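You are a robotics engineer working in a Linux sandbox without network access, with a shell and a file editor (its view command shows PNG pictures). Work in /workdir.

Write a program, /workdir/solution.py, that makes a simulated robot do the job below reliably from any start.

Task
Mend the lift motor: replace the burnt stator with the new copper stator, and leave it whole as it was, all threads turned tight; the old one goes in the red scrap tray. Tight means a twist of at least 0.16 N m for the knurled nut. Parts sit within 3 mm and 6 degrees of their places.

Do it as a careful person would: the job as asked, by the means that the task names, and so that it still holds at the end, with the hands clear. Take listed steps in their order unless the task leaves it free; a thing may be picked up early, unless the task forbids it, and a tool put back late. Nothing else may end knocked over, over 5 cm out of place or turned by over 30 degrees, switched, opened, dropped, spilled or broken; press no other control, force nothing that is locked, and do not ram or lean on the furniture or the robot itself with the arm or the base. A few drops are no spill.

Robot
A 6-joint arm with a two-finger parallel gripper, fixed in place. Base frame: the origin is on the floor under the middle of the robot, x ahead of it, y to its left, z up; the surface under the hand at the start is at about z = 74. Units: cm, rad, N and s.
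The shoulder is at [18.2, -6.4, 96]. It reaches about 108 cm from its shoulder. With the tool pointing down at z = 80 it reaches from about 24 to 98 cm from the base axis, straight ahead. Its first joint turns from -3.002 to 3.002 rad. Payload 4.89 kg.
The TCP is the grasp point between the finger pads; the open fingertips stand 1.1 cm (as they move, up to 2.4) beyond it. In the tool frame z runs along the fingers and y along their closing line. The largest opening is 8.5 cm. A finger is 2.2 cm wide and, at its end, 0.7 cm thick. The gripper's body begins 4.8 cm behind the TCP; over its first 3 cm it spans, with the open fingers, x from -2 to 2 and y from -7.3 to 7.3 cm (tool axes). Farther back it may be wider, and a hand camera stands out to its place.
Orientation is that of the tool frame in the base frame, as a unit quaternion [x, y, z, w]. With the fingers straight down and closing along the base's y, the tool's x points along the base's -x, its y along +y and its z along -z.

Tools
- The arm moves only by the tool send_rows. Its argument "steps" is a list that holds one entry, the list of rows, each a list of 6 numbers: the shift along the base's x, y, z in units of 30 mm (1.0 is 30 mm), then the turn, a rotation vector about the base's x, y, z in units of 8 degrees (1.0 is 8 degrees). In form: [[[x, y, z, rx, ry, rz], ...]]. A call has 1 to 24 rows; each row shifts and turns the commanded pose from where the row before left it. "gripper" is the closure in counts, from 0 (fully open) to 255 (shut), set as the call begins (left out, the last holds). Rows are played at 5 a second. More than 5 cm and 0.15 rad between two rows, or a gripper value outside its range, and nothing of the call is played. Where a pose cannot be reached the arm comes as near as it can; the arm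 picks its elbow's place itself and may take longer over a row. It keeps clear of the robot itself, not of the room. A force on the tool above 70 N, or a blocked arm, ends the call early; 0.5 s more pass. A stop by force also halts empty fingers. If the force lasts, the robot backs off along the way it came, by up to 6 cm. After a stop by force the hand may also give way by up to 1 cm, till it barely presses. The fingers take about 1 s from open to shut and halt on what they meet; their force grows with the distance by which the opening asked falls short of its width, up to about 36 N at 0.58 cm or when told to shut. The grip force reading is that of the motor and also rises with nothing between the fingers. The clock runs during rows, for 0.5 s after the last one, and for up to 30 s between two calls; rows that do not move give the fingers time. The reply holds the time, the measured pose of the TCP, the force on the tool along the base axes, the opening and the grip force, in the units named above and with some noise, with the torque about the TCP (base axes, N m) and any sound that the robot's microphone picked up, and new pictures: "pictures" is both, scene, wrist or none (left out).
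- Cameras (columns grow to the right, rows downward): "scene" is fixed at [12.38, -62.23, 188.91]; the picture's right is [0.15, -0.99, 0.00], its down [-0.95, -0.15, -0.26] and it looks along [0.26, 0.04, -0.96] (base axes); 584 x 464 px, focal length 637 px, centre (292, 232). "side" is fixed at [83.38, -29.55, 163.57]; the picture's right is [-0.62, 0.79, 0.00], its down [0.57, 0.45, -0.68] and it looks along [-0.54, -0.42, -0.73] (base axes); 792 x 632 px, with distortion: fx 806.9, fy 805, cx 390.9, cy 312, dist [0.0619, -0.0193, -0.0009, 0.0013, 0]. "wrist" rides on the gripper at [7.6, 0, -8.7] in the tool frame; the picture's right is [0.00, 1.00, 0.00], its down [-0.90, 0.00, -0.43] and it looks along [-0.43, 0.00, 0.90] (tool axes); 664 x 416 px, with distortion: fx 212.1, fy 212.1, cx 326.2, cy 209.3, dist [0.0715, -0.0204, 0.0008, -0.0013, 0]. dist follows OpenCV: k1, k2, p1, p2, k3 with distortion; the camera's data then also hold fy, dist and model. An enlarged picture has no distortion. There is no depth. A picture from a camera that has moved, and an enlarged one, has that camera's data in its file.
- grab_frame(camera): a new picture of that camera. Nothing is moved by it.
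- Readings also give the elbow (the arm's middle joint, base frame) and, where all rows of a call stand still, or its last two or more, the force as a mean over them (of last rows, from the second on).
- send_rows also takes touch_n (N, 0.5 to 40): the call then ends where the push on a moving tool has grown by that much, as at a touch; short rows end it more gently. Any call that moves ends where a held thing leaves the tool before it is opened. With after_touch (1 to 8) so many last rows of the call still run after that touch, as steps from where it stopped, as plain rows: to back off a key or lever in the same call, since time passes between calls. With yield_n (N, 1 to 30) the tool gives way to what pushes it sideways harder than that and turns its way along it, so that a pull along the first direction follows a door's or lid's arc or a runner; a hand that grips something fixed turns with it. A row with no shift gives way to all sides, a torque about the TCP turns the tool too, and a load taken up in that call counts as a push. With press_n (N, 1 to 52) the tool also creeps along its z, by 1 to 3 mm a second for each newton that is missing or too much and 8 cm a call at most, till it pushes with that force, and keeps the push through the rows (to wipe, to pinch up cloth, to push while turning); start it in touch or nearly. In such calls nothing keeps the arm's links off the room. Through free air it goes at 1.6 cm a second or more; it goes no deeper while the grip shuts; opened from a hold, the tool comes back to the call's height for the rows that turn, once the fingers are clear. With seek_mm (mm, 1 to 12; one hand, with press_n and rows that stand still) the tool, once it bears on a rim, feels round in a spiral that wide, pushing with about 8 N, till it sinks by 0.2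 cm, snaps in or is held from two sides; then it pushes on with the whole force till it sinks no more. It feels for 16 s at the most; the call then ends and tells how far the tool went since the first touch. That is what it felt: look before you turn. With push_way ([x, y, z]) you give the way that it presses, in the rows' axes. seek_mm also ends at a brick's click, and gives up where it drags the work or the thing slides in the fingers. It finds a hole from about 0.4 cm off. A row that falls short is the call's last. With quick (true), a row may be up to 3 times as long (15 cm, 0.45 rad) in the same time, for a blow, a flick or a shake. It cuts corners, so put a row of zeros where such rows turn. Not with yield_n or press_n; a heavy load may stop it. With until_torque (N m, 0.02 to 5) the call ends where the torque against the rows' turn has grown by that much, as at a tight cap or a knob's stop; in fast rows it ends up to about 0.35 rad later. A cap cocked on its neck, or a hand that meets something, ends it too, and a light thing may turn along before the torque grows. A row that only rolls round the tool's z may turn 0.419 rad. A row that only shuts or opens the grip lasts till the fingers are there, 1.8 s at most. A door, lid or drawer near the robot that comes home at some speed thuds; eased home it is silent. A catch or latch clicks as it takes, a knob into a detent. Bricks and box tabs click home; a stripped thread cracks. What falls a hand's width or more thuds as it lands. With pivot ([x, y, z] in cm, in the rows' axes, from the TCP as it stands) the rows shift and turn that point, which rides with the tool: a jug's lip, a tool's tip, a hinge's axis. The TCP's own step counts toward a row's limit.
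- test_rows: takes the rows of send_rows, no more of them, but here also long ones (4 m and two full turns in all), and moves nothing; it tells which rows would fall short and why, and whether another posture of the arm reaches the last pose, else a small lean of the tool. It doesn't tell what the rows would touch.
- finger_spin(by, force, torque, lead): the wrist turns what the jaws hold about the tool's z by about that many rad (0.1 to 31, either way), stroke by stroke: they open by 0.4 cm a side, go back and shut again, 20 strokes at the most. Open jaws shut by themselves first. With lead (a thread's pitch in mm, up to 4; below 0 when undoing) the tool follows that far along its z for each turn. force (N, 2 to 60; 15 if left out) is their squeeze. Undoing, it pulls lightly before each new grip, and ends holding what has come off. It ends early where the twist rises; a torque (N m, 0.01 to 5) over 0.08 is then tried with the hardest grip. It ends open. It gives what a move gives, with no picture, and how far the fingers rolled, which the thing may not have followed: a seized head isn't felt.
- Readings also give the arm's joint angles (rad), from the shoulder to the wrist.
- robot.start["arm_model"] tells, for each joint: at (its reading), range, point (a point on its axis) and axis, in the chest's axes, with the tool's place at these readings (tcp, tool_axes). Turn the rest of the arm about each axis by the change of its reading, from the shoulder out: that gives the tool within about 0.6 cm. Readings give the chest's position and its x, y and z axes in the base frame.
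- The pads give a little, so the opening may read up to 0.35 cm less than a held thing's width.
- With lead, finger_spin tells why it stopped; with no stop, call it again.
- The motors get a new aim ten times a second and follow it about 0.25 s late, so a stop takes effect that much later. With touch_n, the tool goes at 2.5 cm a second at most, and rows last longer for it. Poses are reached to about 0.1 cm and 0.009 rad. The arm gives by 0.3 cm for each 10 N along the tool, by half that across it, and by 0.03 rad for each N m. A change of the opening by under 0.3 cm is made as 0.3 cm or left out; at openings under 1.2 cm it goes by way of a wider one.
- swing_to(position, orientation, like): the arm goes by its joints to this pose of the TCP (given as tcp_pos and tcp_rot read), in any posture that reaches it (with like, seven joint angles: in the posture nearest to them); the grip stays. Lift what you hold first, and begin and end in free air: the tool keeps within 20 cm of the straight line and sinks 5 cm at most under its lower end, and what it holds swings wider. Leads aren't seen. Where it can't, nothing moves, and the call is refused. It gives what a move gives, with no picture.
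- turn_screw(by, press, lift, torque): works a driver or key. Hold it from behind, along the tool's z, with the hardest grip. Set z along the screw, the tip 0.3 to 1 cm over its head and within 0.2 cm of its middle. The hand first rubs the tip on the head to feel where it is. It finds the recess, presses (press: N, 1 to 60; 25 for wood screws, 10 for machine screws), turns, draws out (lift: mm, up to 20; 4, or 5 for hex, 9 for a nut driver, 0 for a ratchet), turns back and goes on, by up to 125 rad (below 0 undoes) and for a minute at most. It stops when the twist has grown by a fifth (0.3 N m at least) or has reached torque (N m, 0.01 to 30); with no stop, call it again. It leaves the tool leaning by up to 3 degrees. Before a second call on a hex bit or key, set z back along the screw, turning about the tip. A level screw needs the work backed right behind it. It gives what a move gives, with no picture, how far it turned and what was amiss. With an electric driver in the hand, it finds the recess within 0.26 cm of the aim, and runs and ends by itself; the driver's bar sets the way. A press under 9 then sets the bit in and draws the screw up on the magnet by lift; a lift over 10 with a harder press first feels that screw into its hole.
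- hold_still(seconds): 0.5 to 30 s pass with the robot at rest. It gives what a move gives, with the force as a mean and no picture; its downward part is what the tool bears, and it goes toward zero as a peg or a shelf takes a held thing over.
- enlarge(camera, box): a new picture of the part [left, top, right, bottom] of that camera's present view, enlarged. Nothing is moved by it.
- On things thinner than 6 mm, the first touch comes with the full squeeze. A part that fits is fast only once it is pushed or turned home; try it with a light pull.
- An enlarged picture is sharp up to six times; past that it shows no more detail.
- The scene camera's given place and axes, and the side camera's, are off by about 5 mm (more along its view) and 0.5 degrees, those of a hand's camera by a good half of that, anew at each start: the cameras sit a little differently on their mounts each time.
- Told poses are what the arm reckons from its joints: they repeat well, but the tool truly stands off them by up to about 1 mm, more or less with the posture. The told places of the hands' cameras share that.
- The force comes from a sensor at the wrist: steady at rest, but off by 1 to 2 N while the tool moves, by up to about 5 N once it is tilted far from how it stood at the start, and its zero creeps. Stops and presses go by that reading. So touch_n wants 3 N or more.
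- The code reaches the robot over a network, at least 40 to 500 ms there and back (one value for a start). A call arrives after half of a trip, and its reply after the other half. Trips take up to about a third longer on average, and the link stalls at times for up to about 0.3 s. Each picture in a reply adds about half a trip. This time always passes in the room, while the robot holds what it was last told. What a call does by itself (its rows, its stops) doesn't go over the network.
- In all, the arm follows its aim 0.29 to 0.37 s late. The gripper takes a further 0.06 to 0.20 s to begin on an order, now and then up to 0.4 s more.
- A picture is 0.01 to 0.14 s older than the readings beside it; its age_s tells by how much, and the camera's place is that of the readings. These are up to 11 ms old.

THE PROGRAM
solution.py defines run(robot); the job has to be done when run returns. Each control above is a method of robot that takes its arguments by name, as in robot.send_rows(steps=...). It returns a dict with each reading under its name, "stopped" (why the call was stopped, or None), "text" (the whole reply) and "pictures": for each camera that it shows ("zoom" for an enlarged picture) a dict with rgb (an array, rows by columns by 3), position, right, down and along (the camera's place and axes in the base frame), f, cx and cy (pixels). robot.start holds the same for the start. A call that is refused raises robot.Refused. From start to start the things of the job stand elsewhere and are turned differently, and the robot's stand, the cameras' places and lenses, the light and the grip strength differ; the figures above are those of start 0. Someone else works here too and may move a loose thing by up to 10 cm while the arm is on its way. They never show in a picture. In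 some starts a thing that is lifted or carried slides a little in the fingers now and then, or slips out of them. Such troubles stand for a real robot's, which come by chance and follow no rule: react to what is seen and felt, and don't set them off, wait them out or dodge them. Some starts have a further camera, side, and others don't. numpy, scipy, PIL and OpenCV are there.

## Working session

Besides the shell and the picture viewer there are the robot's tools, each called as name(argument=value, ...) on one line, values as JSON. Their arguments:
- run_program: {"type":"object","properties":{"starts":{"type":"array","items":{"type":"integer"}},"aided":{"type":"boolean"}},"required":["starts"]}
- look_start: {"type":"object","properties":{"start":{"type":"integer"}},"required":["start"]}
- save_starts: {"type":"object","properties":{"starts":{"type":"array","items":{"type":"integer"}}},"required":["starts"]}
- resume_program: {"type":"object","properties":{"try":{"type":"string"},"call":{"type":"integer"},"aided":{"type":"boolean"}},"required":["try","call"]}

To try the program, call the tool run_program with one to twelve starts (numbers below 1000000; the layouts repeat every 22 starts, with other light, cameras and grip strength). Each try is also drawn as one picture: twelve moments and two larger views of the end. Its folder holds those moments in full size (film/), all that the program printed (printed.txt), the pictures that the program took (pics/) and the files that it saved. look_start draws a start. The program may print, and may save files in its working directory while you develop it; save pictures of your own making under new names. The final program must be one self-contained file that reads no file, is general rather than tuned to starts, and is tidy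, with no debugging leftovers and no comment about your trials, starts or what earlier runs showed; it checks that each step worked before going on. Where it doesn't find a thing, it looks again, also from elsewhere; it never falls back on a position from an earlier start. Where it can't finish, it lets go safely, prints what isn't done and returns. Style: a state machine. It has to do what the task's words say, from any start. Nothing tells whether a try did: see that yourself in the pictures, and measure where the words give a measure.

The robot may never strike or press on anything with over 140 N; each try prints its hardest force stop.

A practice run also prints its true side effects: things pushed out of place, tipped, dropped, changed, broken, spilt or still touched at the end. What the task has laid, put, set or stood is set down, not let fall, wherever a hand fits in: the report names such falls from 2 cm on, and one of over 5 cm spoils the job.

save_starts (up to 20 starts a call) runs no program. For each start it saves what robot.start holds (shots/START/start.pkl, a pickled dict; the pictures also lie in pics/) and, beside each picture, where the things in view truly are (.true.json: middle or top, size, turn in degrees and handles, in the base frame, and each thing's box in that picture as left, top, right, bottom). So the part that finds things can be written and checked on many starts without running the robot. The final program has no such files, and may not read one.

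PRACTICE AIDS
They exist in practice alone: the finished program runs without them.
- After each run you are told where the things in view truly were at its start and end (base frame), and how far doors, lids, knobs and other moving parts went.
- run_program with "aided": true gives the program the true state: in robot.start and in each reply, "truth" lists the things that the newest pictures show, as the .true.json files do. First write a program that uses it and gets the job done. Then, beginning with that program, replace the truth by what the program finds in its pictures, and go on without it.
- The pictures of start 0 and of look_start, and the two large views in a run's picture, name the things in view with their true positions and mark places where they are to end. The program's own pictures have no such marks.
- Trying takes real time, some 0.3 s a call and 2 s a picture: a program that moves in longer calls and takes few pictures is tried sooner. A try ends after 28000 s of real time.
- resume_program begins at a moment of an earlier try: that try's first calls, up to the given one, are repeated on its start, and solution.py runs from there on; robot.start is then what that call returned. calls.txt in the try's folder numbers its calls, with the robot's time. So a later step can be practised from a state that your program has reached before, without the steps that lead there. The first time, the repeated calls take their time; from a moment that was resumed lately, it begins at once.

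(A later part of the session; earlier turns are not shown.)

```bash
        blades_on = part is not PROPELLER and apart(self.places[PROPELLER], bench.axis) < 1
        options = []
        for yaw, lean in product(yaws, np.radians([0, 15, 25, 35, 45, 55])):
            goal = self.grip_position(yaw, lean, hold)
            if all(arm.reaches(goal - back * attitude(yaw, lean).apply(UP), yaw, lean) for back in (0, 6)):
                cost = bench.crowding(goal, yaw, lean, part.middle(pose), part.radius, blades_on)
                options.append((cost + 0.15 * abs(wrap(yaw - bench.facing)) + 1.5 * lean + 0.8 * (lean > 0), yaw, lean))
        if not options:
            raise GiveUp(f"the {part.name} is out of reach")
        return min(options)[1:]

    def reach_round(self, yaw, lean, hold):
        """Brings the open fingers round the part; tells whether they got there."""
        arm, part = self.arm, self.part
        goal, way = self.grip_position(yaw, lean, hold), attitude(yaw, lean).apply(UP)
        self.hover(goal - 6 * way, yaw, width=part.opening)
        arm.move(goal - 6 * way, lean=lean)
        if arm.move(goal, step=1.0, touch=8):
            if np.linalg.norm(arm.position - goal) > 0.5:
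                self.back_off()
                return False
            arm.move(arm.aim - way * (finger_length(2 * part.radius) - finger_length(part.opening) + 0.1))
        return True

    def back_off(self):
        arm = self.arm
        arm.move(arm.aim - 5 * attitude(arm.yaw, arm.lean).apply(UP), step=2.0)

    def take_hold(self):
        """Shuts the fingers; tells whether they hold something of the part's width."""
        if abs(self.arm.grip() - 2 * self.part.radius + 0.05) < 0.35:
            self.note_hold(self.pose)
            return True
        self.arm.release(self.part.opening)
        self.back_off()
        return False

    def note_hold(self, pose):
        arm = self.arm
        inverse = arm.rotation.inv()
        self.held = Pose(inverse.apply(pose.face - arm.position), inverse.apply(pose.axis), pose.spin - arm.yaw)

    def grasp(self):
        hold = self.part.hold if self.upright() else 0.3
        yaw, lean = self.choose_grasp(hold)
        self.put = False
        if not self.reach_round(yaw, lean, hold):
            return State.LOCATE
        if self.part is NUT and self.on_shaft(self.pose.face) and self.pose.face[2] < self.seat()[2] + 1.3:
            return State.UNSCREW
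        return self.lift(lean > 0) if self.take_hold() else State.LOCATE

    def lift(self, leaning):
        arm = self.arm
        if self.on_shaft(self.pose.face) and arm.move(arm.aim + 2 * UP, step=0.4, touch=15):
            arm.release(self.part.opening)
            return State.LOCATE
        arm.rise_to(self.bench.level + CARRY)
        return self.goal if self.upright() and not leaning else State.PARK

    def unscrew(self):
        arm = self.arm
        if "come off" not in arm.spin(-1, 0.6 if self.visits[State.UNSCREW] == 1 else 0.9):
            arm.release(NUT.opening)
            return State.LOCATE
        arm.holding = True
        self.held = Pose(UP * (NUT.hold + finger_length(2 * NUT.radius) - NUT.face), -UP, 0.0)
        state = self.lift(False)
        if arm.holding:
            arm.move(yaw=self.bench.facing)
        return state

    # ---- Setting a part down ----

    def resting_position(self, place, yaw, lean):
        """The TCP's place at which the held part rests on `place`."""
        turn = attitude(yaw, lean)
        pose = Pose(turn.apply(self.held.face), turn.apply(self.held.axis), 0.0)
        return at(place - self.part.middle(pose), place[2] + self.part.depth(pose.axis) - pose.face[2])

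    def set_down(self, place, yaw, lean, gap=1.5):
        """Lowers the held part till it touches and lets go, unless it meets something well above `place`."""
        arm, goal = self.arm, self.resting_position(place, yaw, lean)
        above = at(goal, max(arm.aim[2], goal[2] + 4))
        arm.move(above if arm.reaches(above, yaw, lean) else arm.within_reach(above), yaw, lean)
        arm.move(goal + 4 * UP)
        arm.move(goal - UP, step=0.35, touch=4)
        if arm.position[2] > goal[2] + 1.4 and self.visits["obstacle"] < 2:
            self.visits["obstacle"] += 1
            return False
        arm.release(min(2 * self.part.radius + gap, 8.5))
        self.places[self.part] = self.on_table(place)
        self.back_off()
        return True

    def turning_yaw(self, place):
        """The yaw for a quarter turn at a place: the wrist leans out sideways, away from the motor."""
        yaws = self.arm.outward(place) + np.array([TURN / 4, -TURN / 4])
        return max(yaws, key=lambda yaw: apart(place + 20 * heading(yaw), self.bench.axis))

    def park(self):
        arm, bench, part = self.arm, self.bench, self.part
        arm.rise_to(bench.level + CARRY)
        axis = arm.rotation.apply(self.held.axis)
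        if part is PROPELLER:
            yaw = arm.nearest_yaw(arm.aim, arm.yaw + bench.facing - (arm.yaw + self.held.spin), TURN / 2, bench.facing)
            place = bench.spot(5.5, 14, bench.facing)
        elif axis[2] > 0.8:
            place = bench.spot(part.radius + 4.5, 14)
            yaw = arm.yaw + (arm.outward(place) - arm.outward(arm.aim) if abs(arm.lean) > 0.1 else 0.0)
        else:
            place = self.workplace = bench.spot(13, 20)
            yaw = arm.outward(place)
            if abs(axis[2]) < 0.7:
                yaw = arm.yaw + self.turning_yaw(place) - math.atan2(axis[1], axis[0])
        done = self.set_down(place, yaw, arm.lean if abs(arm.lean) > 0.1 else 0.0)
        bench.take(place, part.radius if done else 6)
        return State.LOCATE if done else State.PARK

    def ready_to_turn(self):
        pose, place = self.pose, self.part.middle(self.pose)
        if self.workplace is None or apart(place, self.workplace) > 4:
            return False
        return pose.axis[2] < -0.7 or self.top_direction() @ heading(self.turning_yaw(self.workplace)) > 0.8

    def top_direction(self):
        """Where the top of a part on its side points; a stator has two tops."""
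        axis = self.pose.axis
        either = len(self.part.profile) == 1 and axis @ heading(self.turning_yaw(self.workplace)) < 0
        return -axis if either else axis

    def turn_over(self):
        arm, part, yaw = self.arm, self.part, self.turning_yaw(self.workplace)
        middle = part.middle(self.pose)
        if abs(self.pose.axis[2]) < 0.7:
            top = self.top_direction()
            yaw = math.atan2(top[1], top[0])
            self.pose = Pose(middle + heading(yaw) * part.thickness / 2, heading(yaw), 0.0)
        if self.reach_round(yaw, math.radians(55), 0.3) and self.take_hold():
            arm.move(arm.aim + 6 * UP, step=1.0)
            if not self.set_down(at(self.workplace, self.bench.level), yaw, math.radians(-35), gap=2.0):
                return State.PARK
        return State.LOCATE

    def scrap(self):
        arm, bench = self.arm, self.bench
        arm.rise_to(bench.level + CARRY)
        tray = None
        if bench.tray is not None:
            self.hover(bench.tray[0], arm.nearest_yaw(bench.tray[0], bench.tray[1] + TURN / 8, TURN / 4, arm.yaw))
            tray = find_tray(arm.frame(), self.table, bench.level)
        if tray is None or apart(tray[0], bench.tray[0]) > 2.5:
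            found = (find_tray(view, table, bench.level) for view, table in self.lookouts(bench.axis + 8 * bench.front))
            bench.tray = tray or next(filter(None, found), None)
            if bench.tray is None:
                raise GiveUp("the scrap tray was not found")
            return State.SCRAP
        bench.tray = tray
        floor = at(tray[0], bench.level + TRAY_FLOOR)
        options = [(arm.yaw, 0.0)] + [(arm.outward(floor) + 2.7, lean) for lean in (0.2, 0.35, 0.5)]
        yaw, lean = next((o for o in options if arm.reaches(self.resting_position(floor, *o) + 4 * UP, *o)), options[-1])
        self.put = self.set_down(floor, yaw, lean, gap=1.0)
        return State.LOCATE if self.put else State.SCRAP

    # ---- Rebuilding ----

    def measure_hold(self):
        """Looks at the held part; tells whether it still sits in the fingers as it was taken."""
        arm, part = self.arm, self.part
        expected = arm.position + arm.rotation.apply(self.held.face)
        view = arm.zoom(expected, 3 if part.radius > 2 else 4)
        pose, quality = sight(view, self.table, part, expected, 1.2, free=True)
        if quality < 0.55:
            return False
        if part is PROPELLER:
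            spin = blade_spin(arm.frame(), self.table, pose.face)
            pose = pose._replace(spin=arm.yaw + self.held.spin if spin is None else spin)
        self.note_hold(pose)
        return np.linalg.norm(pose.face - expected) < 0.6 and pose.axis[2] > math.cos(math.radians(4.5))

    def mounting_yaw(self):
        arm, part = self.arm, self.part
        if part.period is None:
            return self.bench.facing
        return arm.nearest_yaw(self.bench.axis, self.home[part] - self.held.spin, part.period, arm.yaw)

    def mount(self):
        arm, bench, part = self.arm, self.bench, self.part
        self.hover(bench.axis, self.mounting_yaw())
        if not self.measure_hold() and self.visits["regrasp"] < 2:
            self.visits["regrasp"] += 1
            return State.PARK
        yaw = self.mounting_yaw()
        bore = attitude(yaw).apply(self.held.face - self.held.axis * part.face / 2)
        goal = self.seat() - UP * part.face / 2 - bore
        arm.move(goal + UP * (SHAFT_TOP + 0.6 - part.seat), yaw)
        # The nut is on once it is over the shaft's end; the other parts go right down.
        allowed = SHAFT_TOP - 0.3 - part.seat if part is NUT else 0.2
        for attempt in range(4):
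            arm.move(at(arm.aim, goal[2] - 0.4), step=0.4, touch=8 + 2 * attempt)
            if arm.position[2] < goal[2] + allowed:
                break
            if attempt == 3:
                return State.PARK
            arm.feel_for_hole()
        self.places[part] = self.seat()
        if part is NUT:
            return State.TIGHTEN
        arm.release(part.opening)
        self.put = True
        return State.LOCATE

    def tighten(self):
        self.arm.holding = False
        self.put = "torque asked" in self.arm.spin(+1, TIGHT)
        return State.LOCATE

    def inspect(self):
        """The nut may have dragged the propeller round; then both are fitted once more."""
        bench = self.bench
        self.hover(bench.axis, bench.facing)
        spin = blade_spin(self.arm.frame(), self.table, self.places[PROPELLER])
        if spin is None or abs(wrap(spin - self.home[PROPELLER], TURN / 2)) < math.radians(4.5):
            return State.DONE
        self.steps = [(NUT, State.PARK), (PROPELLER, State.MOUNT), (NUT, State.MOUNT)]
        if self.reworked:
            self.steps = self.steps[1:2]
            raise GiveUp("the propeller has turned under the nut")
        self.part, self.reworked = None, True
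        return State.NEXT

    def withdraw(self):
        """Sets down whatever is still held and takes the hand clear."""
        arm, bench = self.arm, self.bench
        if bench is None:
            return arm.rise_to(TABLE + LOOKOUT)
        if arm.holding:
            self.visits["obstacle"] = 2
            try:
                self.park()
            except (GiveUp, Blocked):
                arm.move(at(arm.aim, bench.level), step=0.4, touch=4)
                arm.release(self.part.opening)
        self.hover(bench.axis + 15 * bench.front, bench.facing, LOOKOUT)


def run(robot):
    job = Job(robot)
    try:
        job.run()
        print("The motor is mended, its nut is tight, and the burnt stator lies in the scrap tray.")
    except (GiveUp, Blocked) as reason:
        left = ", ".join(f"{goal.name.lower()} the {part.name}" for part, goal in job.steps)
        print(f"Stopped: {reason}. Not done: {left}.")
    try:
        job.withdraw()
    except (Blocked, Slipped) as reason:
        print(f"The hand could not be taken clear: {reason!r}")
E
python3 - <<'E'
s=open('/workdir/src/close.py').read()
s=s.replace("def calibrate(","def solve_lens(")
s=s.replace('''def evidence(''','''def sight_across(views, table, part, guess):
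    """The pose of a roughly upright part where two or more views show it at one place, or None."""
    fits = [(view.origin, *sight(view, table, part, guess, 3.0, free=True)) for view in views]
    fits = [(origin, pose) for origin, pose, quality in fits if quality > 0.6]
    if len(fits) < 2:
        return None
    face, miss = crossing([(origin, pose.face) for origin, pose in fits])
    return fits[0][1]._replace(face=face) if miss < 0.15 else None


def evidence(''')
open('/workdir/src/close.py','w').write(s)
s=open('/workdir/src/head.py').read()
s=s.replace("from enum import Enum, auto\n","from enum import Enum, auto\nfrom itertools import chain, product\n")
open('/workdir/src/head.py','w').write(s)
s=open('/workdir/src/arm.py').read()
s=s.replace('''    def check_hold(self):''','''    def feel_for_hole(self):
        """Presses lightly and feels round till the held part sinks onto the shaft."""
        self.call("send_rows", steps=[[[0] * 6] * 3], press_n=8, seek_mm=4)
        self.rebase()
        self.check_hold()

    def check_hold(self):''')
open('/workdir/src/arm.py','w').write(s)
s=open('/workdir/src/debug.py').read()
s=s.replace('''_run = run''','''NM = {'knurled nut': 'knurled nut', 'propeller': 'lift propeller', 'bell': 'motor bell', 'burnt stator': 'burnt stator', 'copper stator': 'copper stator'}
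def _wrapstate(name):
    f = getattr(Job, name)
    def g(self, *a):
        TAG[0] = name + ' ' + (self.part.name if self.part else '')
        note('>', TAG[0], 't', self.arm.state['time_s'], free=None if self.bench is None or name not in ('park', 'grasp') else np.packbits(self.bench.free))
        return f(self, *a)
    setattr(Job, name, g)
for _s in State:
    if _s.name != 'DONE': _wrapstate(_s.name.lower())
def _spy(owner, name, show):
    f = owner[name] if isinstance(owner, dict) else getattr(owner, name)
    def g(*a, **k):
        r = f(*a, **k); note('   ', name, *show(a, r)); return r
    if isinstance(owner, dict): owner[name] = g
    else: setattr(owner, name, g)
def _tr(part):
    t = TRUTH.get(NM[part.name]); return 'TRUE %s yaw %s tilt %s' % (t['centre'], t['yaw'], t['tilt']) if t else ''
_spy(globals(), 'sight', lambda a, r: (r[0].face, np.degrees(r[0].axis[:2]).round(1), 'spin', math.degrees(r[0].spin), 'q', float(r[1]), _tr(a[2])))
_spy(globals(), 'blade_spin', lambda a, r: (r and math.degrees(r), _tr(PROPELLER)))
_spy(globals(), 'solve_lens', lambda a, r: (r and (r[0].round(3), r[1].round(2)),))
_spy(globals(), 'find_tray', lambda a, r: (r and (r[0].round(1), round(math.degrees(r[1]))), TRUTH.get('red scrap tray')))
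_spy(globals(), 'find_loose', lambda a, r: (np.round(r, 1).tolist(), _tr(a[3])))
_spy(globals(), 'fit_outline', lambda a, r: (r and (r.face.round(2), r.axis.round(2)), _tr(a[3])))
_spy(Job, 'judge', lambda a, r: (a[1].face, a[1].axis, r.name))
_spy(Job, 'choose_grasp', lambda a, r: (np.degrees(r).round(), 'facing', math.degrees(a[0].bench.facing)))
_spy(Job, 'measure_hold', lambda a, r: (r, a[0].held.face, np.degrees(a[0].held.axis[:2]).round(1)))
_spy(Bench, 'spot', lambda a, r: (r - a[0].axis,))
_run = run''')
open('/workdir/src/debug.py','w').write(s)
E
cat > show.py <<'E'
import pickle,sys,re
def show(run,verbose=False,lo=0,hi=9999):
    n=0
    for e in pickle.load(open(f'runs/{run}/log.pkl','rb')):
        if 'note' in e:
            if lo<=n<=hi: print(e['note'][:260])
            continue
        r=e['r']; n=e['n']
        if not lo<=n<=hi or 'tcp_pos' not in r: continue
        extra=[l for l in r['text'].split('\n') if not l.startswith(('time_s','tcp_','contact_f','ft_t','width','gripper_f','joint a','elbow','chest','joints allow','stopped','mean f','picture'))]
        if verbose or r['stopped'] or extra: print('      ',n,e['name'],e['stack'][1:3],r['tcp_pos'],r['contact_force'],'w',r['width'],(r['stopped'] or '')[:70],str(extra)[:120] if extra else '')
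if __name__=='__main__': show(sys.argv[1],len(sys.argv)>2 and sys.argv[2]=='v',*map(int,sys.argv[3:]))
E
cat > mk.sh <<'E'
#!/bin/bash
cd /workdir && python3 build.py head parts view fit scene close arm bench job "$@" && python3 -c "import solution"
E
chmod +x mk.sh; ./mk.sh debug; sed -i "s/'head','view','arm','fit','parts','scene','close')/'head','parts','view','fit','scene','close','arm','bench')/" dv.py
```

```text
(no output)
```

run_program(starts=[1,5], aided=true)

```text
start 1: the program ran to its end; ended at 629 s after 188 calls; force stops 0; side effects: none; picture: runs/013_start1/film.png
truly, at the start (base frame, cm): copper stator middle [60.9, -58.9, 75.0], turned -165.0 degrees; motor bell middle [48.0, -65.5, 80.5], turned 180.0 degrees; lift propeller middle [48.0, -65.5, 82.9], turned 180.0 degrees; knurled nut middle [48.0, -65.5, 84.7], turned 180.0 degrees; red scrap tray top [27.9, -59.7, 74.4], turned -164.0 degrees
truly, at the end (base frame, cm): copper stator middle [48.0, -65.5, 79.6], turned -152.0 degrees; motor bell middle [48.0, -65.5, 80.5], turned 180.0 degrees; lift propeller middle [48.0, -65.5, 82.9], turned 180.0 degrees; knurled nut middle [48.0, -65.5, 84.7], turned 135.0 degrees; burnt stator middle [28.1, -59.5, 75.4], turned 152.0 degrees; red scrap tray top [27.9, -59.7, 74.4], turned -164.0 degrees; scrap tray middle [27.9, -59.7, 75.2], turned -164.0 degrees; leaflet middle [52.9, -88.4, 87.3], turned -179.0 degrees
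The bell slipped out of the fingers.
The motor is mended, its nut is tight, and the burnt stator lies in the scrap tray.

start 5: the program ran to its end; ended at 868 s after 263 calls; force stops 0; side effects: none; picture: runs/013_start5/film.png
truly, at the start (base frame, cm): copper stator middle [73.0, -76.3, 75.0], turned 168.0 degrees; motor bell middle [53.0, -70.5, 80.5], turned 180.0 degrees; lift propeller middle [53.0, -70.5, 82.9], turned 180.0 degrees; knurled nut middle [53.0, -70.5, 84.7], turned 180.0 degrees; red scrap tray top [29.3, -69.7, 74.4], turned 144.0 degrees
truly, at the end (base frame, cm): copper stator middle [53.0, -70.5, 79.6], turned 151.0 degrees; motor bell middle [53.0, -70.5, 80.5], turned 180.0 degrees; lift propeller middle [52.9, -70.5, 82.9], turned 180.0 degrees; knurled nut middle [53.0, -70.5, 84.7], turned 134.0 degrees; red scrap tray top [29.3, -69.7, 74.4], turned 144.0 degrees; scrap tray middle [29.3, -69.7, 75.2], turned 144.0 degrees
The motor is mended, its nut is tight, and the burnt stator lies in the scrap tray.
```

```bash
cd /workdir && python3 show.py 013_start1 | cut -c1-200
```

```text
> survey  t 0.0
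> calibrate  t 4.0
    sight [ 48.23 -65.6   85.8 ] [0. 0.] spin 0.0 q 0.91 TRUE [48.0, -65.5, 84.7] yaw 180.0 tilt 0
       16 send_rows ['calibrate', 'g'] [48.2, -65.64, 88.22] [-0.1, 0.2, 0.9] w 0.0 stopped in row 14: the force on the tool changed by as much as was ask 
    solve_lens (array([-0.214, -0.176,  0.084,  0.004, -0.003,  0.004, -0.   ]), array([ 48.12, -65.56,  85.8 ]))
    blade_spin 181.0 TRUE [48.0, -65.5, 82.9] yaw 180.0 tilt 0
    find_tray (array([ 28.1, -59.8,  75.7]), 18) {'name': 'red scrap tray', 'top': [27.9, -59.7, 74.4], 'size': [10.0, 10.0], 'yaw': -164.0}
    blade_spin 181.0 TRUE [48.0, -65.5, 82.9] yaw 180.0 tilt 0
> next  t 36.8
> locate knurled nut t 36.8
    sight [ 48.11 -65.56  85.79] [0.1 0.5] spin 0.0 q 0.97 TRUE [48.0, -65.5, 84.7] yaw 180.0 tilt 0
    judge [ 48.12 -65.56  85.78] [0. 0. 1.] GRASP
> grasp knurled nut t 38.6
    choose_grasp [361.   0.] facing 361.0
> unscrew knurled nut t 44.1
       31 finger_spin ['unscrew', 'g'] [47.98, -65.52, 87.01] [0.1, 0.1, 0.3] w 4.51  ['fingers rolled: -13.963', 'strokes: 5']
       32 finger_spin ['unscrew', 'g'] [47.99, -65.56, 87.27] [0.3, 0.3, 0.1] w 4.4  ['fingers rolled: -12.566', 'strokes: 5']
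       33 finger_spin ['unscrew', 'g'] [47.93, -65.56, 88.05] [0.5, -0.2, -0.5] w 2.88 it has come off its thread and is still held ['fingers rolled: -12.566', 'strokes: 5']
> park knurled nut t 242.4
    spot [-0.5 14.   0. ]
       39 send_rows ['set_down', 'park'] [47.67, -51.56, 77.17] [0.1, 0.2, 1.0] w 2.88 stopped in row 14: the force on the tool changed by as much as was ask 
> locate knurled nut t 253.2
    sight [ 47.91 -51.62  76.08] [0.1 0.2] spin 0.0 q 1.0 TRUE [47.7, -51.5, 75.1] yaw 166.0 tilt 0
    judge [ 47.88 -51.62  76.2 ] [0. 0. 1.] NEXT
> next knurled nut t 256.3
> locate propeller t 256.3
    sight [ 48.07 -65.59  83.65] [1.1 0. ] spin 0.0 q 0.89 TRUE [48.0, -65.5, 82.9] yaw 180.0 tilt 0
    blade_spin 181.0 TRUE [48.0, -65.5, 82.9] yaw 180.0 tilt 0
    judge [ 48.12 -65.58  83.55] [0. 0. 1.] GRASP
> grasp propeller t 258.5
    choose_grasp [361.   0.] facing 361.0
> park propeller t 269.4
    spot [ 1. 23.  0.]
       57 send_rows ['set_down', 'park'] [49.19, -42.58, 76.72] [0.2, 0.3, 1.4] w 2.41 stopped in row 14: the force on the tool changed by as much as was ask 
> locate propeller t 281.1
    sight [ 49.16 -42.66  75.46] [0.8 0.2] spin 0.0 q 0.89 TRUE [49.0, -42.6, 74.7] yaw -179.0 tilt 0
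    blade_spin 182.0 TRUE [49.0, -42.6, 74.7] yaw -179.0 tilt 0
    judge [ 49.18 -42.66  75.4 ] [0. 0. 1.] NEXT
> next propeller t 284.2
> locate bell t 284.2
    sight [ 48.1  -65.58  81.59] [-0.  -0.3] spin 0.33 q 0.96 TRUE [48.0, -65.5, 80.5] yaw 180.0 tilt 0
    judge [ 48.12 -65.57  81.54] [0. 0. 1.] GRASP
> grasp bell t 287.0
    choose_grasp [361.   0.] facing 361.0
       72 send_rows ['rise_to', 'lift'] [48.05, -65.59, 89.81] [0.4, 0.6, 0.2] w 1.99 stopped in row 6: the held thing left the tool; the commanded pose is  
> locate bell t 300.7
    sight [ 48.16 -65.57  81.56] [-0.  -0.1] spin 1.16 q 0.96 TRUE [48.0, -65.5, 80.5] yaw -179.0 tilt 0
    judge [ 48.12 -65.57  81.65] [0. 0. 1.] GRASP
> grasp bell t 302.8
    choose_grasp [361.   0.] facing 361.0
> park bell t 314.2
    spot [-8. 14.  0.]
       86 send_rows ['set_down', 'park'] [40.1, -51.61, 76.81] [0.0, 0.1, 0.7] w 5.68 stopped in row 14: the force on the tool changed by as much as was ask 
> locate bell t 325.2
    sight [ 40.11 -51.63  76.76] [0. 0.] spin 0.74 q 1.0 TRUE [40.0, -51.6, 75.7] yaw -179.0 tilt 0
    judge [ 40.1  -51.63  76.8 ] [0. 0. 1.] NEXT
> next bell t 328.3
> locate burnt stator t 328.3
    sight [ 48.08 -65.61  80.73] [0.3 0.6] spin -1.07 q 0.88 TRUE [48.0, -65.5, 79.6] yaw 180.0 tilt 0
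    judge [ 48.12 -65.59  80.63] [0. 0. 1.] GRASP
> grasp burnt stator t 330.5
    choose_grasp [361.   0.] facing 361.0
> scrap burnt stator t 341.9
    find_tray (array([ 28.2, -59.5,  75.7]), 18) {'name': 'red scrap tray', 'top': [27.9, -59.7, 74.4], 'size': [10.0, 10.0], 'yaw': -164.0}
       106 send_rows ['set_down', 'scrap'] [28.25, -59.57, 77.0] [0.5, 0.3, 0.9] w 4.56 stopped in row 14: the force on the tool changed by as much as was ask 
> locate burnt stator t 354.6
    find_tray (array([ 28.1, -59.7,  75.7]), 12) {'name': 'red scrap tray', 'top': [27.9, -59.7, 74.4], 'size': [10.0, 10.0], 'yaw': -164.0}
    sight [ 28.17 -59.55  76.63] [0.7 0.1] spin -12.72 q 1.0 TRUE [28.1, -59.5, 75.4] yaw 152.0 tilt 0
    judge [ 28.25 -59.55  76.4 ] [0. 0. 1.] NEXT
> next burnt stator t 357.7
> search copper stator t 357.7
    find_loose [[61.3, -59.2, 75.4], [48.1, -51.7, 75.4], [48.4, -67.3, 75.4], [28.3, -59.8, 75.4]] TRUE [60.9, -58.9, 75.0] yaw -165.0 tilt 0
> locate copper stator t 360.7
    sight [ 61.06 -59.    76.08] [ 0.  -0.1] spin -14.48 q 1.0 TRUE [60.9, -58.9, 75.0] yaw -165.0 tilt 0
    judge [ 61.09 -59.    76.  ] [0. 0. 1.] GRASP
> grasp copper stator t 363.5
    choose_grasp [361.   0.] facing 361.0
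> mount copper stator t 374.6
    sight [ 48.07 -65.67  89.88] [ 0.  -0.1] spin -0.65 q 0.98 TRUE [48.0, -65.6, 88.9] yaw -151.0 tilt 0
    measure_hold True [ 0.03 -0.1   0.65] [-0.  0.]
       126 send_rows ['mount', 'g'] [48.13, -65.52, 81.21] [0.5, 1.0, 0.4] w 4.73 stopped in row 20: the force on the tool changed by as much as was ask 
> locate copper stator t 385.5
    sight [ 48.09 -65.62  80.64] [0.1 0.2] spin -1.22 q 0.88 TRUE [48.0, -65.5, 79.6] yaw -152.0 tilt 0
    judge [ 48.12 -65.59  80.56] [0. 0. 1.] NEXT
> next copper stator t 388.1
> locate bell t 388.1
    sight [ 40.14 -51.64  76.76] [-0.  0.] spin 0.71 q 1.0 TRUE [40.0, -51.6, 75.7] yaw -179.0 tilt 0
    judge [ 40.13 -51.64  76.8 ] [0. 0. 1.] GRASP
> grasp bell t 390.3
    choose_grasp [376.   0.] facing 361.0
> mount bell t 402.0
    sight [ 48.11 -65.62  90.4 ] [-0.1  0.1] spin 1.21 q 0.92 TRUE [48.0, -65.6, 89.4] yaw -179.0 tilt 0
    measure_hold True [ 0.04 -0.05  0.03] [0.1 0.1]
> locate bell t 412.4
    sight [ 48.16 -65.61  81.57] [-0.  -0.3] spin 0.33 q 0.96 TRUE [48.0, -65.5, 80.5] yaw 180.0 tilt 0
    judge [ 48.12 -65.59  81.65] [0. 0. 1.] NEXT
> next bell t 415.1
> locate propeller t 415.1
    sight [ 49.15 -42.65  75.44] [0.8 0.1] spin 0.0 q 0.86 TRUE [49.0, -42.6, 74.7] yaw -179.0 tilt 0
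    blade_spin 182.0 TRUE [49.0, -42.6, 74.7] yaw -179.0 tilt 0
    judge [ 49.17 -42.65  75.4 ] [0. 0. 1.] GRASP
> grasp propeller t 418.1
    choose_grasp [362.   0.] facing 361.0
> mount propeller t 429.5
    sight [ 48.07 -65.64  89.2 ] [0.2 0.1] spin 0.0 q 0.81 TRUE [47.9, -65.6, 88.6] yaw -180.0 tilt 0
    blade_spin 181.5 TRUE [47.9, -65.6, 88.6] yaw -180.0 tilt 0
    measure_hold True [ 0.03 -0.04  1.23] [ 0.  -0.3]
> locate propeller t 439.5
    sight [ 48.08 -65.57  83.64] [0.8 0.3] spin 0.0 q 0.89 TRUE [48.0, -65.5, 82.9] yaw 180.0 tilt 0
    blade_spin 181.0 TRUE [48.0, -65.5, 82.9] yaw 180.0 tilt 0
    judge [ 48.12 -65.57  83.55] [0. 0. 1.] NEXT
> next propeller t 441.7
> locate knurled nut t 441.7
    sight [ 47.93 -51.62  76.06] [0.  0.1] spin 0.0 q 1.0 TRUE [47.7, -51.5, 75.1] yaw 166.0 tilt 0
    judge [ 47.88 -51.62  76.2 ] [0. 0. 1.] GRASP
> grasp knurled nut t 443.7
    choose_grasp [391.   0.] facing 361.0
> mount knurled nut t 455.7
    sight [ 48.13 -65.59  89.52] [-1.2  0.3] spin 0.0 q 0.93 TRUE [48.0, -65.5, 88.5] yaw 136.0 tilt 0
    measure_hold True [-0.04 -0.04  0.86] [0.9 0.1]
       178 send_rows ['mount', 'g'] [48.1, -65.51, 87.38] [0.6, 0.2, 0.7] w 2.88 stopped in row 6: the force on the tool changed by as much as was aske 
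> tighten knurled nut t 461.1
       179 finger_spin ['tighten', 'g'] [48.0, -65.55, 86.95] [0.1, 1.3, -0.3] w 4.4  ['fingers rolled: 19.548', 'strokes: 7']
       180 finger_spin ['tighten', 'g'] [48.03, -65.56, 86.72] [0.2, 1.5, 0.0] w 4.4  ['fingers rolled: 15.708', 'strokes: 6']
       181 finger_spin ['tighten', 'g'] [48.0, -65.54, 86.71] [0.2, 1.5, 0.2] w 4.31 the twist at the wrist rose to the torque asked for ['fingers rolled: 2.251', 'strokes: 3']
> locate knurled nut t 619.9
    sight [ 48.11 -65.55  85.8 ] [-0. -0.] spin 0.0 q 0.99 TRUE [48.0, -65.5, 84.7] yaw 135.0 tilt 0
    judge [ 48.12 -65.56  85.79] [0. 0. 1.] NEXT
> next knurled nut t 625.2
> inspect knurled nut t 625.2
    blade_spin 181.0 TRUE [48.0, -65.5, 82.9] yaw 180.0 tilt 0
```

```bash
cd /workdir && python3 show.py 013_start5 | cut -c1-190 | sed -n '20,200p' | grep -v 'touch\|judge'
```

```text
    spot [-0.5 14.   0. ]
       39 send_rows ['set_down', 'park'] [52.5, -56.61, 77.19] [0.3, -1.0, 0.7] w 2.87 stopped in row 14: the force on the tool changed by as much as was ask 
> locate knurled nut t 266.0
    sight [ 52.45 -56.7   76.1 ] [0.  0.6] spin 0.0 q 1.0 TRUE [52.5, -56.6, 75.1] yaw 166.0 tilt 0
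> next knurled nut t 269.6
> locate propeller t 269.6
    sight [ 52.93 -70.56  83.67] [1.1 0.2] spin 0.0 q 0.94 TRUE [53.0, -70.5, 82.9] yaw 180.0 tilt 0
    blade_spin 181.0 TRUE [53.0, -70.5, 82.9] yaw 180.0 tilt 0
> grasp propeller t 272.8
    choose_grasp [361.   0.] facing 361.0
> park propeller t 286.0
    spot [ 1.5 23.   0. ]
       57 send_rows ['set_down', 'park'] [54.5, -47.61, 76.5] [0.1, -0.9, 0.7] w 2.41 stopped in row 15: the force on the tool changed by as much as was ask 
> locate propeller t 299.2
    sight [ 54.5  -47.72  75.44] [0.9 0.3] spin 0.0 q 0.88 TRUE [54.5, -47.6, 74.7] yaw 180.0 tilt 0
    blade_spin 181.0 TRUE [54.5, -47.6, 74.7] yaw 180.0 tilt 0
> next propeller t 302.2
> locate bell t 302.2
    sight [ 52.95 -70.58  81.58] [ 0.  -0.1] spin 0.15 q 0.96 TRUE [53.0, -70.5, 80.5] yaw 180.0 tilt 0
> grasp bell t 305.8
    choose_grasp [361.   0.] facing 361.0
> park bell t 319.5
    spot [ 9.5 14.5  0. ]
       75 send_rows ['set_down', 'park'] [62.44, -56.12, 76.76] [0.1, -0.9, -0.1] w 5.68 stopped in row 14: the force on the tool changed by as much as was ask 
> locate bell t 332.0
    sight [ 62.49 -56.19  76.76] [-0.   0.1] spin -0.1 q 1.0 TRUE [62.5, -56.1, 75.7] yaw 180.0 tilt 0
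> next bell t 335.7
> locate burnt stator t 335.7
    sight [ 52.91 -70.63  80.72] [0.3 0.3] spin -0.66 q 0.87 TRUE [53.0, -70.5, 79.6] yaw 180.0 tilt 0
> grasp burnt stator t 339.0
    choose_grasp [361.   0.] facing 361.0
> scrap burnt stator t 352.8
    find_tray (array([ 29.2, -69.9,  75.7]), 54) {'name': 'red scrap tray', 'top': [29.3, -69.7, 74.4], 'size': [10.0, 10.0], 'yaw': 144.0}
       95 send_rows ['set_down', 'scrap'] [29.27, -69.83, 76.96] [0.0, -1.1, 1.0] w 4.55 stopped in row 15: the force on the tool changed by as much as was ask 
> locate burnt stator t 368.1
    find_tray (array([ 29.4, -69.8,  75.7]), 54) {'name': 'red scrap tray', 'top': [29.3, -69.7, 74.4], 'size': [10.0, 10.0], 'yaw': 144.0}
    sight [ 29.25 -69.93  76.55] [0.3 0.1] spin -5.59 q 1.0 TRUE [29.3, -69.8, 75.4] yaw -171.0 tilt 0
> next burnt stator t 371.3
> search copper stator t 371.3
    find_loose [[53.2, -72.4, 75.4], [28.9, -70.0, 75.4], [52.6, -56.8, 75.4], [64.0, -47.5, 75.4]] TRUE [73.0, -76.3, 75.0] yaw 168.0 tilt 0
> locate copper stator t 375.3
    sight [ 57.1 -47.7  94.7] [-1.5 56. ] spin 3.79 q 0.0 TRUE [73.0, -76.3, 75.0] yaw 168.0 tilt 0
> examine copper stator t 378.7
    sight [ 68.33 -45.48  94.66] [  5.7 -53.5] spin -6.78 q 0.0 TRUE [73.0, -76.3, 75.0] yaw 168.0 tilt 0
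    sight [ 59.49 -43.45  94.88] [ -0.5 -51.6] spin -6.17 q 0.0 TRUE [73.0, -76.3, 75.0] yaw 168.0 tilt 0
    sight [ 60.4  -52.51  95.33] [-1.5 50.5] spin -0.58 q 0.0 TRUE [73.0, -76.3, 75.0] yaw 168.0 tilt 0
    sight [ 68.24 -45.5   94.49] [  5.9 -53.4] spin -8.47 q 0.0 TRUE [73.0, -76.3, 75.0] yaw 168.0 tilt 0
    sight [ 59.41 -43.66  93.91] [  0.6 -50.3] spin 13.76 q 0.0 TRUE [73.0, -76.3, 75.0] yaw 168.0 tilt 0
    sight [ 60.33 -52.45  95.04] [-0.9 50.2] spin 2.75 q 0.0 TRUE [73.0, -76.3, 75.0] yaw 168.0 tilt 0
    sight [ 68.51 -45.45  95.01] [  5.2 -53.8] spin -9.75 q 0.0 TRUE [73.0, -76.3, 75.0] yaw 168.0 tilt 0
    sight [ 59.38 -43.33  95.49] [ -0.3 -52.2] spin -1.77 q 0.0 TRUE [73.0, -76.3, 75.0] yaw 168.0 tilt 0
    sight [ 60.37 -52.48  95.18] [-1.3 50.3] spin 0.73 q 0.0 TRUE [73.0, -76.3, 75.0] yaw 168.0 tilt 0
    fit_outline None TRUE [73.0, -76.3, 75.0] yaw 168.0 tilt 0
> search copper stator t 394.4
    find_loose [[28.8, -70.4, 75.4], [52.5, -56.9, 75.4], [63.9, -47.6, 75.4], [44.7, -47.9, 75.4]] TRUE [73.0, -76.3, 75.0] yaw 168.0 tilt 0
> locate copper stator t 399.5
    sight [ 39.82 -48.11  93.32] [-6.2 55.1] spin -0.36 q 0.0 TRUE [73.0, -76.3, 75.0] yaw 168.0 tilt 0
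> examine copper stator t 402.7
    sight [ 51.43 -47.2   95.97] [  1.5 -55.5] spin -11.98 q 0.0 TRUE [73.0, -76.3, 75.0] yaw 168.0 tilt 0
    sight [ 43.29 -43.17  94.13] [ -3.9 -49.2] spin 1.16 q 0.0 TRUE [73.0, -76.3, 75.0] yaw 168.0 tilt 0
    sight [ 41.72 -51.77  94.06] [-4.3 51.1] spin 0.41 q 0.0 TRUE [73.0, -76.3, 75.0] yaw 168.0 tilt 0
    sight [ 51.18 -47.13  94.47] [ 0.9 55.4] spin 3.55 q 0.0 TRUE [73.0, -76.3, 75.0] yaw 168.0 tilt 0
    sight [ 43.03 -43.04  94.72] [ -3.3 -49.8] spin -3.06 q 0.0 TRUE [73.0, -76.3, 75.0] yaw 168.0 tilt 0
    sight [ 41.72 -51.77  94.03] [-4.3 51.1] spin 0.27 q 0.0 TRUE [73.0, -76.3, 75.0] yaw 168.0 tilt 0
    sight [ 51.14 -47.12  94.78] [ 1.5 55.8] spin 2.01 q 0.0 TRUE [73.0, -76.3, 75.0] yaw 168.0 tilt 0
    sight [ 43.06 -43.05  94.65] [ -3.4 -49.7] spin -2.79 q 0.0 TRUE [73.0, -76.3, 75.0] yaw 168.0 tilt 0
    sight [ 42.21 -51.62  93.37] [-5.6 50.1] spin 0.96 q 0.0 TRUE [73.0, -76.3, 75.0] yaw 168.0 tilt 0
    fit_outline None TRUE [73.0, -76.3, 75.0] yaw 168.0 tilt 0
> search copper stator t 418.7
    find_loose [[63.2, -47.5, 75.4], [52.1, -55.9, 75.4], [44.0, -47.5, 75.4], [32.3, -64.3, 75.4]] TRUE [73.0, -76.3, 75.0] yaw 168.0 tilt 0
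> locate copper stator t 423.9
    sight [ 32.31 -63.98  75.99] [0. 0.] spin 8.8 q 0.0 TRUE [73.0, -76.3, 75.0] yaw 168.0 tilt 0
> examine copper stator t 427.3
    sight [ 29.37 -69.87  76.46] [-0.1  0.1] spin -5.98 q 0.0 TRUE [73.0, -76.3, 75.0] yaw 168.0 tilt 0
    sight [ 29.29 -69.87  76.44] [-0.1 -0.1] spin -5.86 q 0.0 TRUE [73.0, -76.3, 75.0] yaw 168.0 tilt 0
    sight [ 29.28 -69.93  76.48] [ 0.2 -0.2] spin -5.73 q 0.0 TRUE [73.0, -76.3, 75.0] yaw 168.0 tilt 0
    sight [ 29.36 -69.88  76.46] [-0.1  0.1] spin -5.98 q 0.0 TRUE [73.0, -76.3, 75.0] yaw 168.0 tilt 0
    sight [ 29.29 -69.87  76.44] [-0.1 -0. ] spin -5.86 q 0.0 TRUE [73.0, -76.3, 75.0] yaw 168.0 tilt 0
    sight [ 29.28 -69.93  76.47] [ 0.2 -0.2] spin -5.73 q 0.0 TRUE [73.0, -76.3, 75.0] yaw 168.0 tilt 0
    sight [ 29.36 -69.87  76.46] [-0.1  0.1] spin -5.98 q 0.0 TRUE [73.0, -76.3, 75.0] yaw 168.0 tilt 0
    sight [ 29.29 -69.87  76.44] [-0.1 -0.1] spin -5.86 q 0.0 TRUE [73.0, -76.3, 75.0] yaw 168.0 tilt 0
    sight [ 29.28 -69.93  76.48] [ 0.2 -0.2] spin -5.73 q 0.0 TRUE [73.0, -76.3, 75.0] yaw 168.0 tilt 0
    fit_outline None TRUE [73.0, -76.3, 75.0] yaw 168.0 tilt 0
> search copper stator t 444.8
    find_loose [[52.5, -56.7, 75.4], [29.4, -69.9, 75.4], [45.0, -48.6, 75.4], [63.6, -47.4, 75.4]] TRUE [73.0, -76.3, 75.0] yaw 168.0 tilt 0
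    find_loose [[52.6, -56.8, 75.4], [53.2, -72.7, 75.4], [29.2, -70.0, 75.4], [64.3, -47.5, 75.4]] TRUE [73.0, -76.3, 75.0] yaw 168.0 tilt 0
    find_loose [[52.6, -73.6, 75.4], [52.6, -56.8, 75.4], [28.9, -70.3, 75.4], [64.6, -47.5, 75.4]] TRUE [73.0, -76.3, 75.0] yaw 168.0 tilt 0
> locate copper stator t 456.6
    sight [ 55.06 -74.74  75.99] [0. 0.] spin -6.19 q 0.0 TRUE [73.0, -76.3, 75.0] yaw 168.0 tilt 0
> examine copper stator t 460.7
    sight [ 53.31 -70.71  79.49] [  5.6 -12.4] spin -9.77 q 0.0 TRUE [73.0, -76.3, 75.0] yaw 168.0 tilt 0
    sight [ 52.68 -70.3   80.25] [-13.5  13.8] spin -6.96 q 0.0 TRUE [73.0, -76.3, 75.0] yaw 168.0 tilt 0
    sight [ 52.5  -71.26  80.32] [-1.5  3.7] spin -8.59 q 0.0 TRUE [73.0, -76.3, 75.0] yaw 168.0 tilt 0
    sight [ 53.32 -70.71  79.51] [  5.5 -12.6] spin -9.76 q 0.0 TRUE [73.0, -76.3, 75.0] yaw 168.0 tilt 0
    sight [ 52.68 -70.3   80.25] [-13.4  13.9] spin -6.97 q 0.0 TRUE [73.0, -76.3, 75.0] yaw 168.0 tilt 0
    sight [ 52.5  -71.26  80.31] [-1.5  3.6] spin -8.57 q 0.0 TRUE [73.0, -76.3, 75.0] yaw 168.0 tilt 0
    sight [ 53.74 -70.85  81.17] [ -0.8 -24.4] spin -9.16 q 0.0 TRUE [73.0, -76.3, 75.0] yaw 168.0 tilt 0
    sight [ 52.68 -70.3   80.25] [-12.8  12.9] spin -6.99 q 0.0 TRUE [73.0, -76.3, 75.0] yaw 168.0 tilt 0
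    sight [ 52.49 -71.26  80.32] [-1.5  3.4] spin -8.54 q 0.0 TRUE [73.0, -76.3, 75.0] yaw 168.0 tilt 0
    fit_outline None TRUE [73.0, -76.3, 75.0] yaw 168.0 tilt 0
> search copper stator t 477.1
    find_loose [[53.4, -72.9, 75.4], [72.6, -75.6, 75.4], [29.1, -69.9, 75.4], [52.5, -56.7, 75.4]] TRUE [73.0, -76.3, 75.0] yaw 168.0 tilt 0
> locate copper stator t 482.3
    sight [ 72.76 -76.23  76.3 ] [-0.3 -0.8] spin -13.51 q 0.55 TRUE [73.0, -76.3, 75.0] yaw 168.0 tilt 0
> examine copper stator t 485.9
    sight [ 72.95 -76.26  76.14] [ 0.3 -0.3] spin -11.45 q 1.0 TRUE [73.0, -76.3, 75.0] yaw 168.0 tilt 0
    sight [ 72.82 -76.22  76.22] [-0.2  0.4] spin -11.67 q 0.97 TRUE [73.0, -76.3, 75.0] yaw 168.0 tilt 0
    sight [ 72.88 -76.34  76.21] [-0.  -0.2] spin -11.65 q 1.0 TRUE [73.0, -76.3, 75.0] yaw 168.0 tilt 0
> grasp copper stator t 501.9
    choose_grasp [496.  35.] facing 361.0
> park copper stator t 523.6
    spot [-9.5 14.   0. ]
       170 send_rows ['set_down', 'park'] [42.95, -55.81, 76.93] [0.2, -2.2, 1.9] w 4.55 stopped in row 15: the force on the tool changed by as much as was ask 
> locate copper stator t 538.3
    sight [ 43.35 -56.66  76.07] [0.3 0.2] spin 5.29 q 1.0 TRUE [43.4, -56.6, 75.0] yaw 155.0 tilt 0
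> grasp copper stator t 548.7
    choose_grasp [361.   0.] facing 361.0
> mount copper stator t 562.0
    sight [ 52.82 -70.65  89.94] [0.2 0.3] spin -1.78 q 1.0 TRUE [52.9, -70.6, 88.9] yaw 148.0 tilt 0
    measure_hold True [ 0.2  -0.09  0.5 ] [-0.2  0.2]
       186 send_rows ['mount', 'g'] [53.14, -70.51, 81.26] [-0.4, 0.1, -0.9] w 4.55 stopped in row 20: the force on the tool changed by as much as was ask 
> locate copper stator t 574.1
    sight [ 52.92 -70.59  80.65] [0.1 0.1] spin -3.94 q 0.88 TRUE [53.0, -70.5, 79.6] yaw 146.0 tilt 0
> grasp copper stator t 577.1
    choose_grasp [361.   0.] facing 361.0
> mount copper stator t 591.0
    sight [ 52.93 -70.62  90.04] [0.  0.1] spin -0.8 q 1.0 TRUE [53.0, -70.6, 89.0] yaw 150.0 tilt 0
    measure_hold True [ 0.07 -0.06  0.45] [-0.1  0.4]
       201 send_rows ['mount', 'g'] [53.0, -70.53, 81.07] [-0.3, -0.4, 0.3] w 4.61 stopped in row 20: the force on the tool changed by as much as was ask 
> locate copper stator t 601.3
    sight [ 52.97 -70.61  80.65] [0.2 0.1] spin 0.77 q 0.88 TRUE [53.0, -70.5, 79.6] yaw 151.0 tilt 0
> next copper stator t 604.3
> locate bell t 604.3
    sight [ 62.45 -56.19  76.75] [-0.   0.1] spin -0.08 q 1.0 TRUE [62.5, -56.1, 75.7] yaw 180.0 tilt 0
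> grasp bell t 607.5
    choose_grasp [391.   0.] facing 361.0
> mount bell t 621.5
    sight [ 52.93 -70.6   90.53] [-0.   0.2] spin 0.46 q 0.96 TRUE [53.0, -70.5, 89.4] yaw -180.0 tilt 0
    measure_hold True [-0.06 -0.01 -0.14] [-0.3  0.3]
       218 send_rows ['mount', 'g'] [52.91, -70.61, 81.5] [0.0, -0.7, 0.9] w 5.68 stopped in row 19: the force on the tool changed by as much as was ask 
> locate bell t 633.7
    sight [ 52.97 -70.62  81.6 ] [ 0.  -0.3] spin 0.17 q 0.96 TRUE [53.0, -70.5, 80.5] yaw 180.0 tilt 0
> next bell t 637.5
> locate propeller t 637.5
    sight [ 54.51 -47.72  75.43] [0.9 0.3] spin 0.0 q 0.89 TRUE [54.5, -47.6, 74.7] yaw 180.0 tilt 0
    blade_spin 181.0 TRUE [54.5, -47.6, 74.7] yaw 180.0 tilt 0
> grasp propeller t 641.1
    choose_grasp [361.   0.] facing 361.0
> mount propeller t 654.3
    sight [ 52.89 -70.62  89.28] [0.  0.1] spin 0.0 q 0.89 TRUE [52.9, -70.6, 88.6] yaw 180.0 tilt 0
    blade_spin 181.0 TRUE [53.0, -70.5, 88.6] yaw 180.0 tilt 0
    measure_hold True [-0.02 -0.07  1.22] [-0.1  0.3]
> locate propeller t 666.3
    sight [ 52.86 -70.6   83.64] [1.1 0.2] spin 0.0 q 0.91 TRUE [52.9, -70.5, 82.9] yaw 180.0 tilt 0
    blade_spin 181.0 TRUE [52.9, -70.5, 82.9] yaw 180.0 tilt 0
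> next propeller t 669.1
> locate knurled nut t 669.1
    sight [ 52.45 -56.69  76.13] [0.3 0.4] spin 0.0 q 1.0 TRUE [52.5, -56.6, 75.1] yaw 166.0 tilt 0
> grasp knurled nut t 673.0
    choose_grasp [391.   0.] facing 361.0
> mount knurled nut t 687.0
    sight [ 53.07 -70.61  89.65] [-0.2 -0.1] spin 0.0 q 0.82 TRUE [53.1, -70.6, 88.5] yaw 136.0 tilt 0
    measure_hold True [-0.13 -0.08  0.76] [-0.1 -0.1]
       253 send_rows ['mount', 'g'] [52.82, -70.48, 87.35] [0.2, -0.6, 0.8] w 2.87 stopped in row 7: the force on the tool changed by as much as was aske 
> tighten knurled nut t 694.6
```

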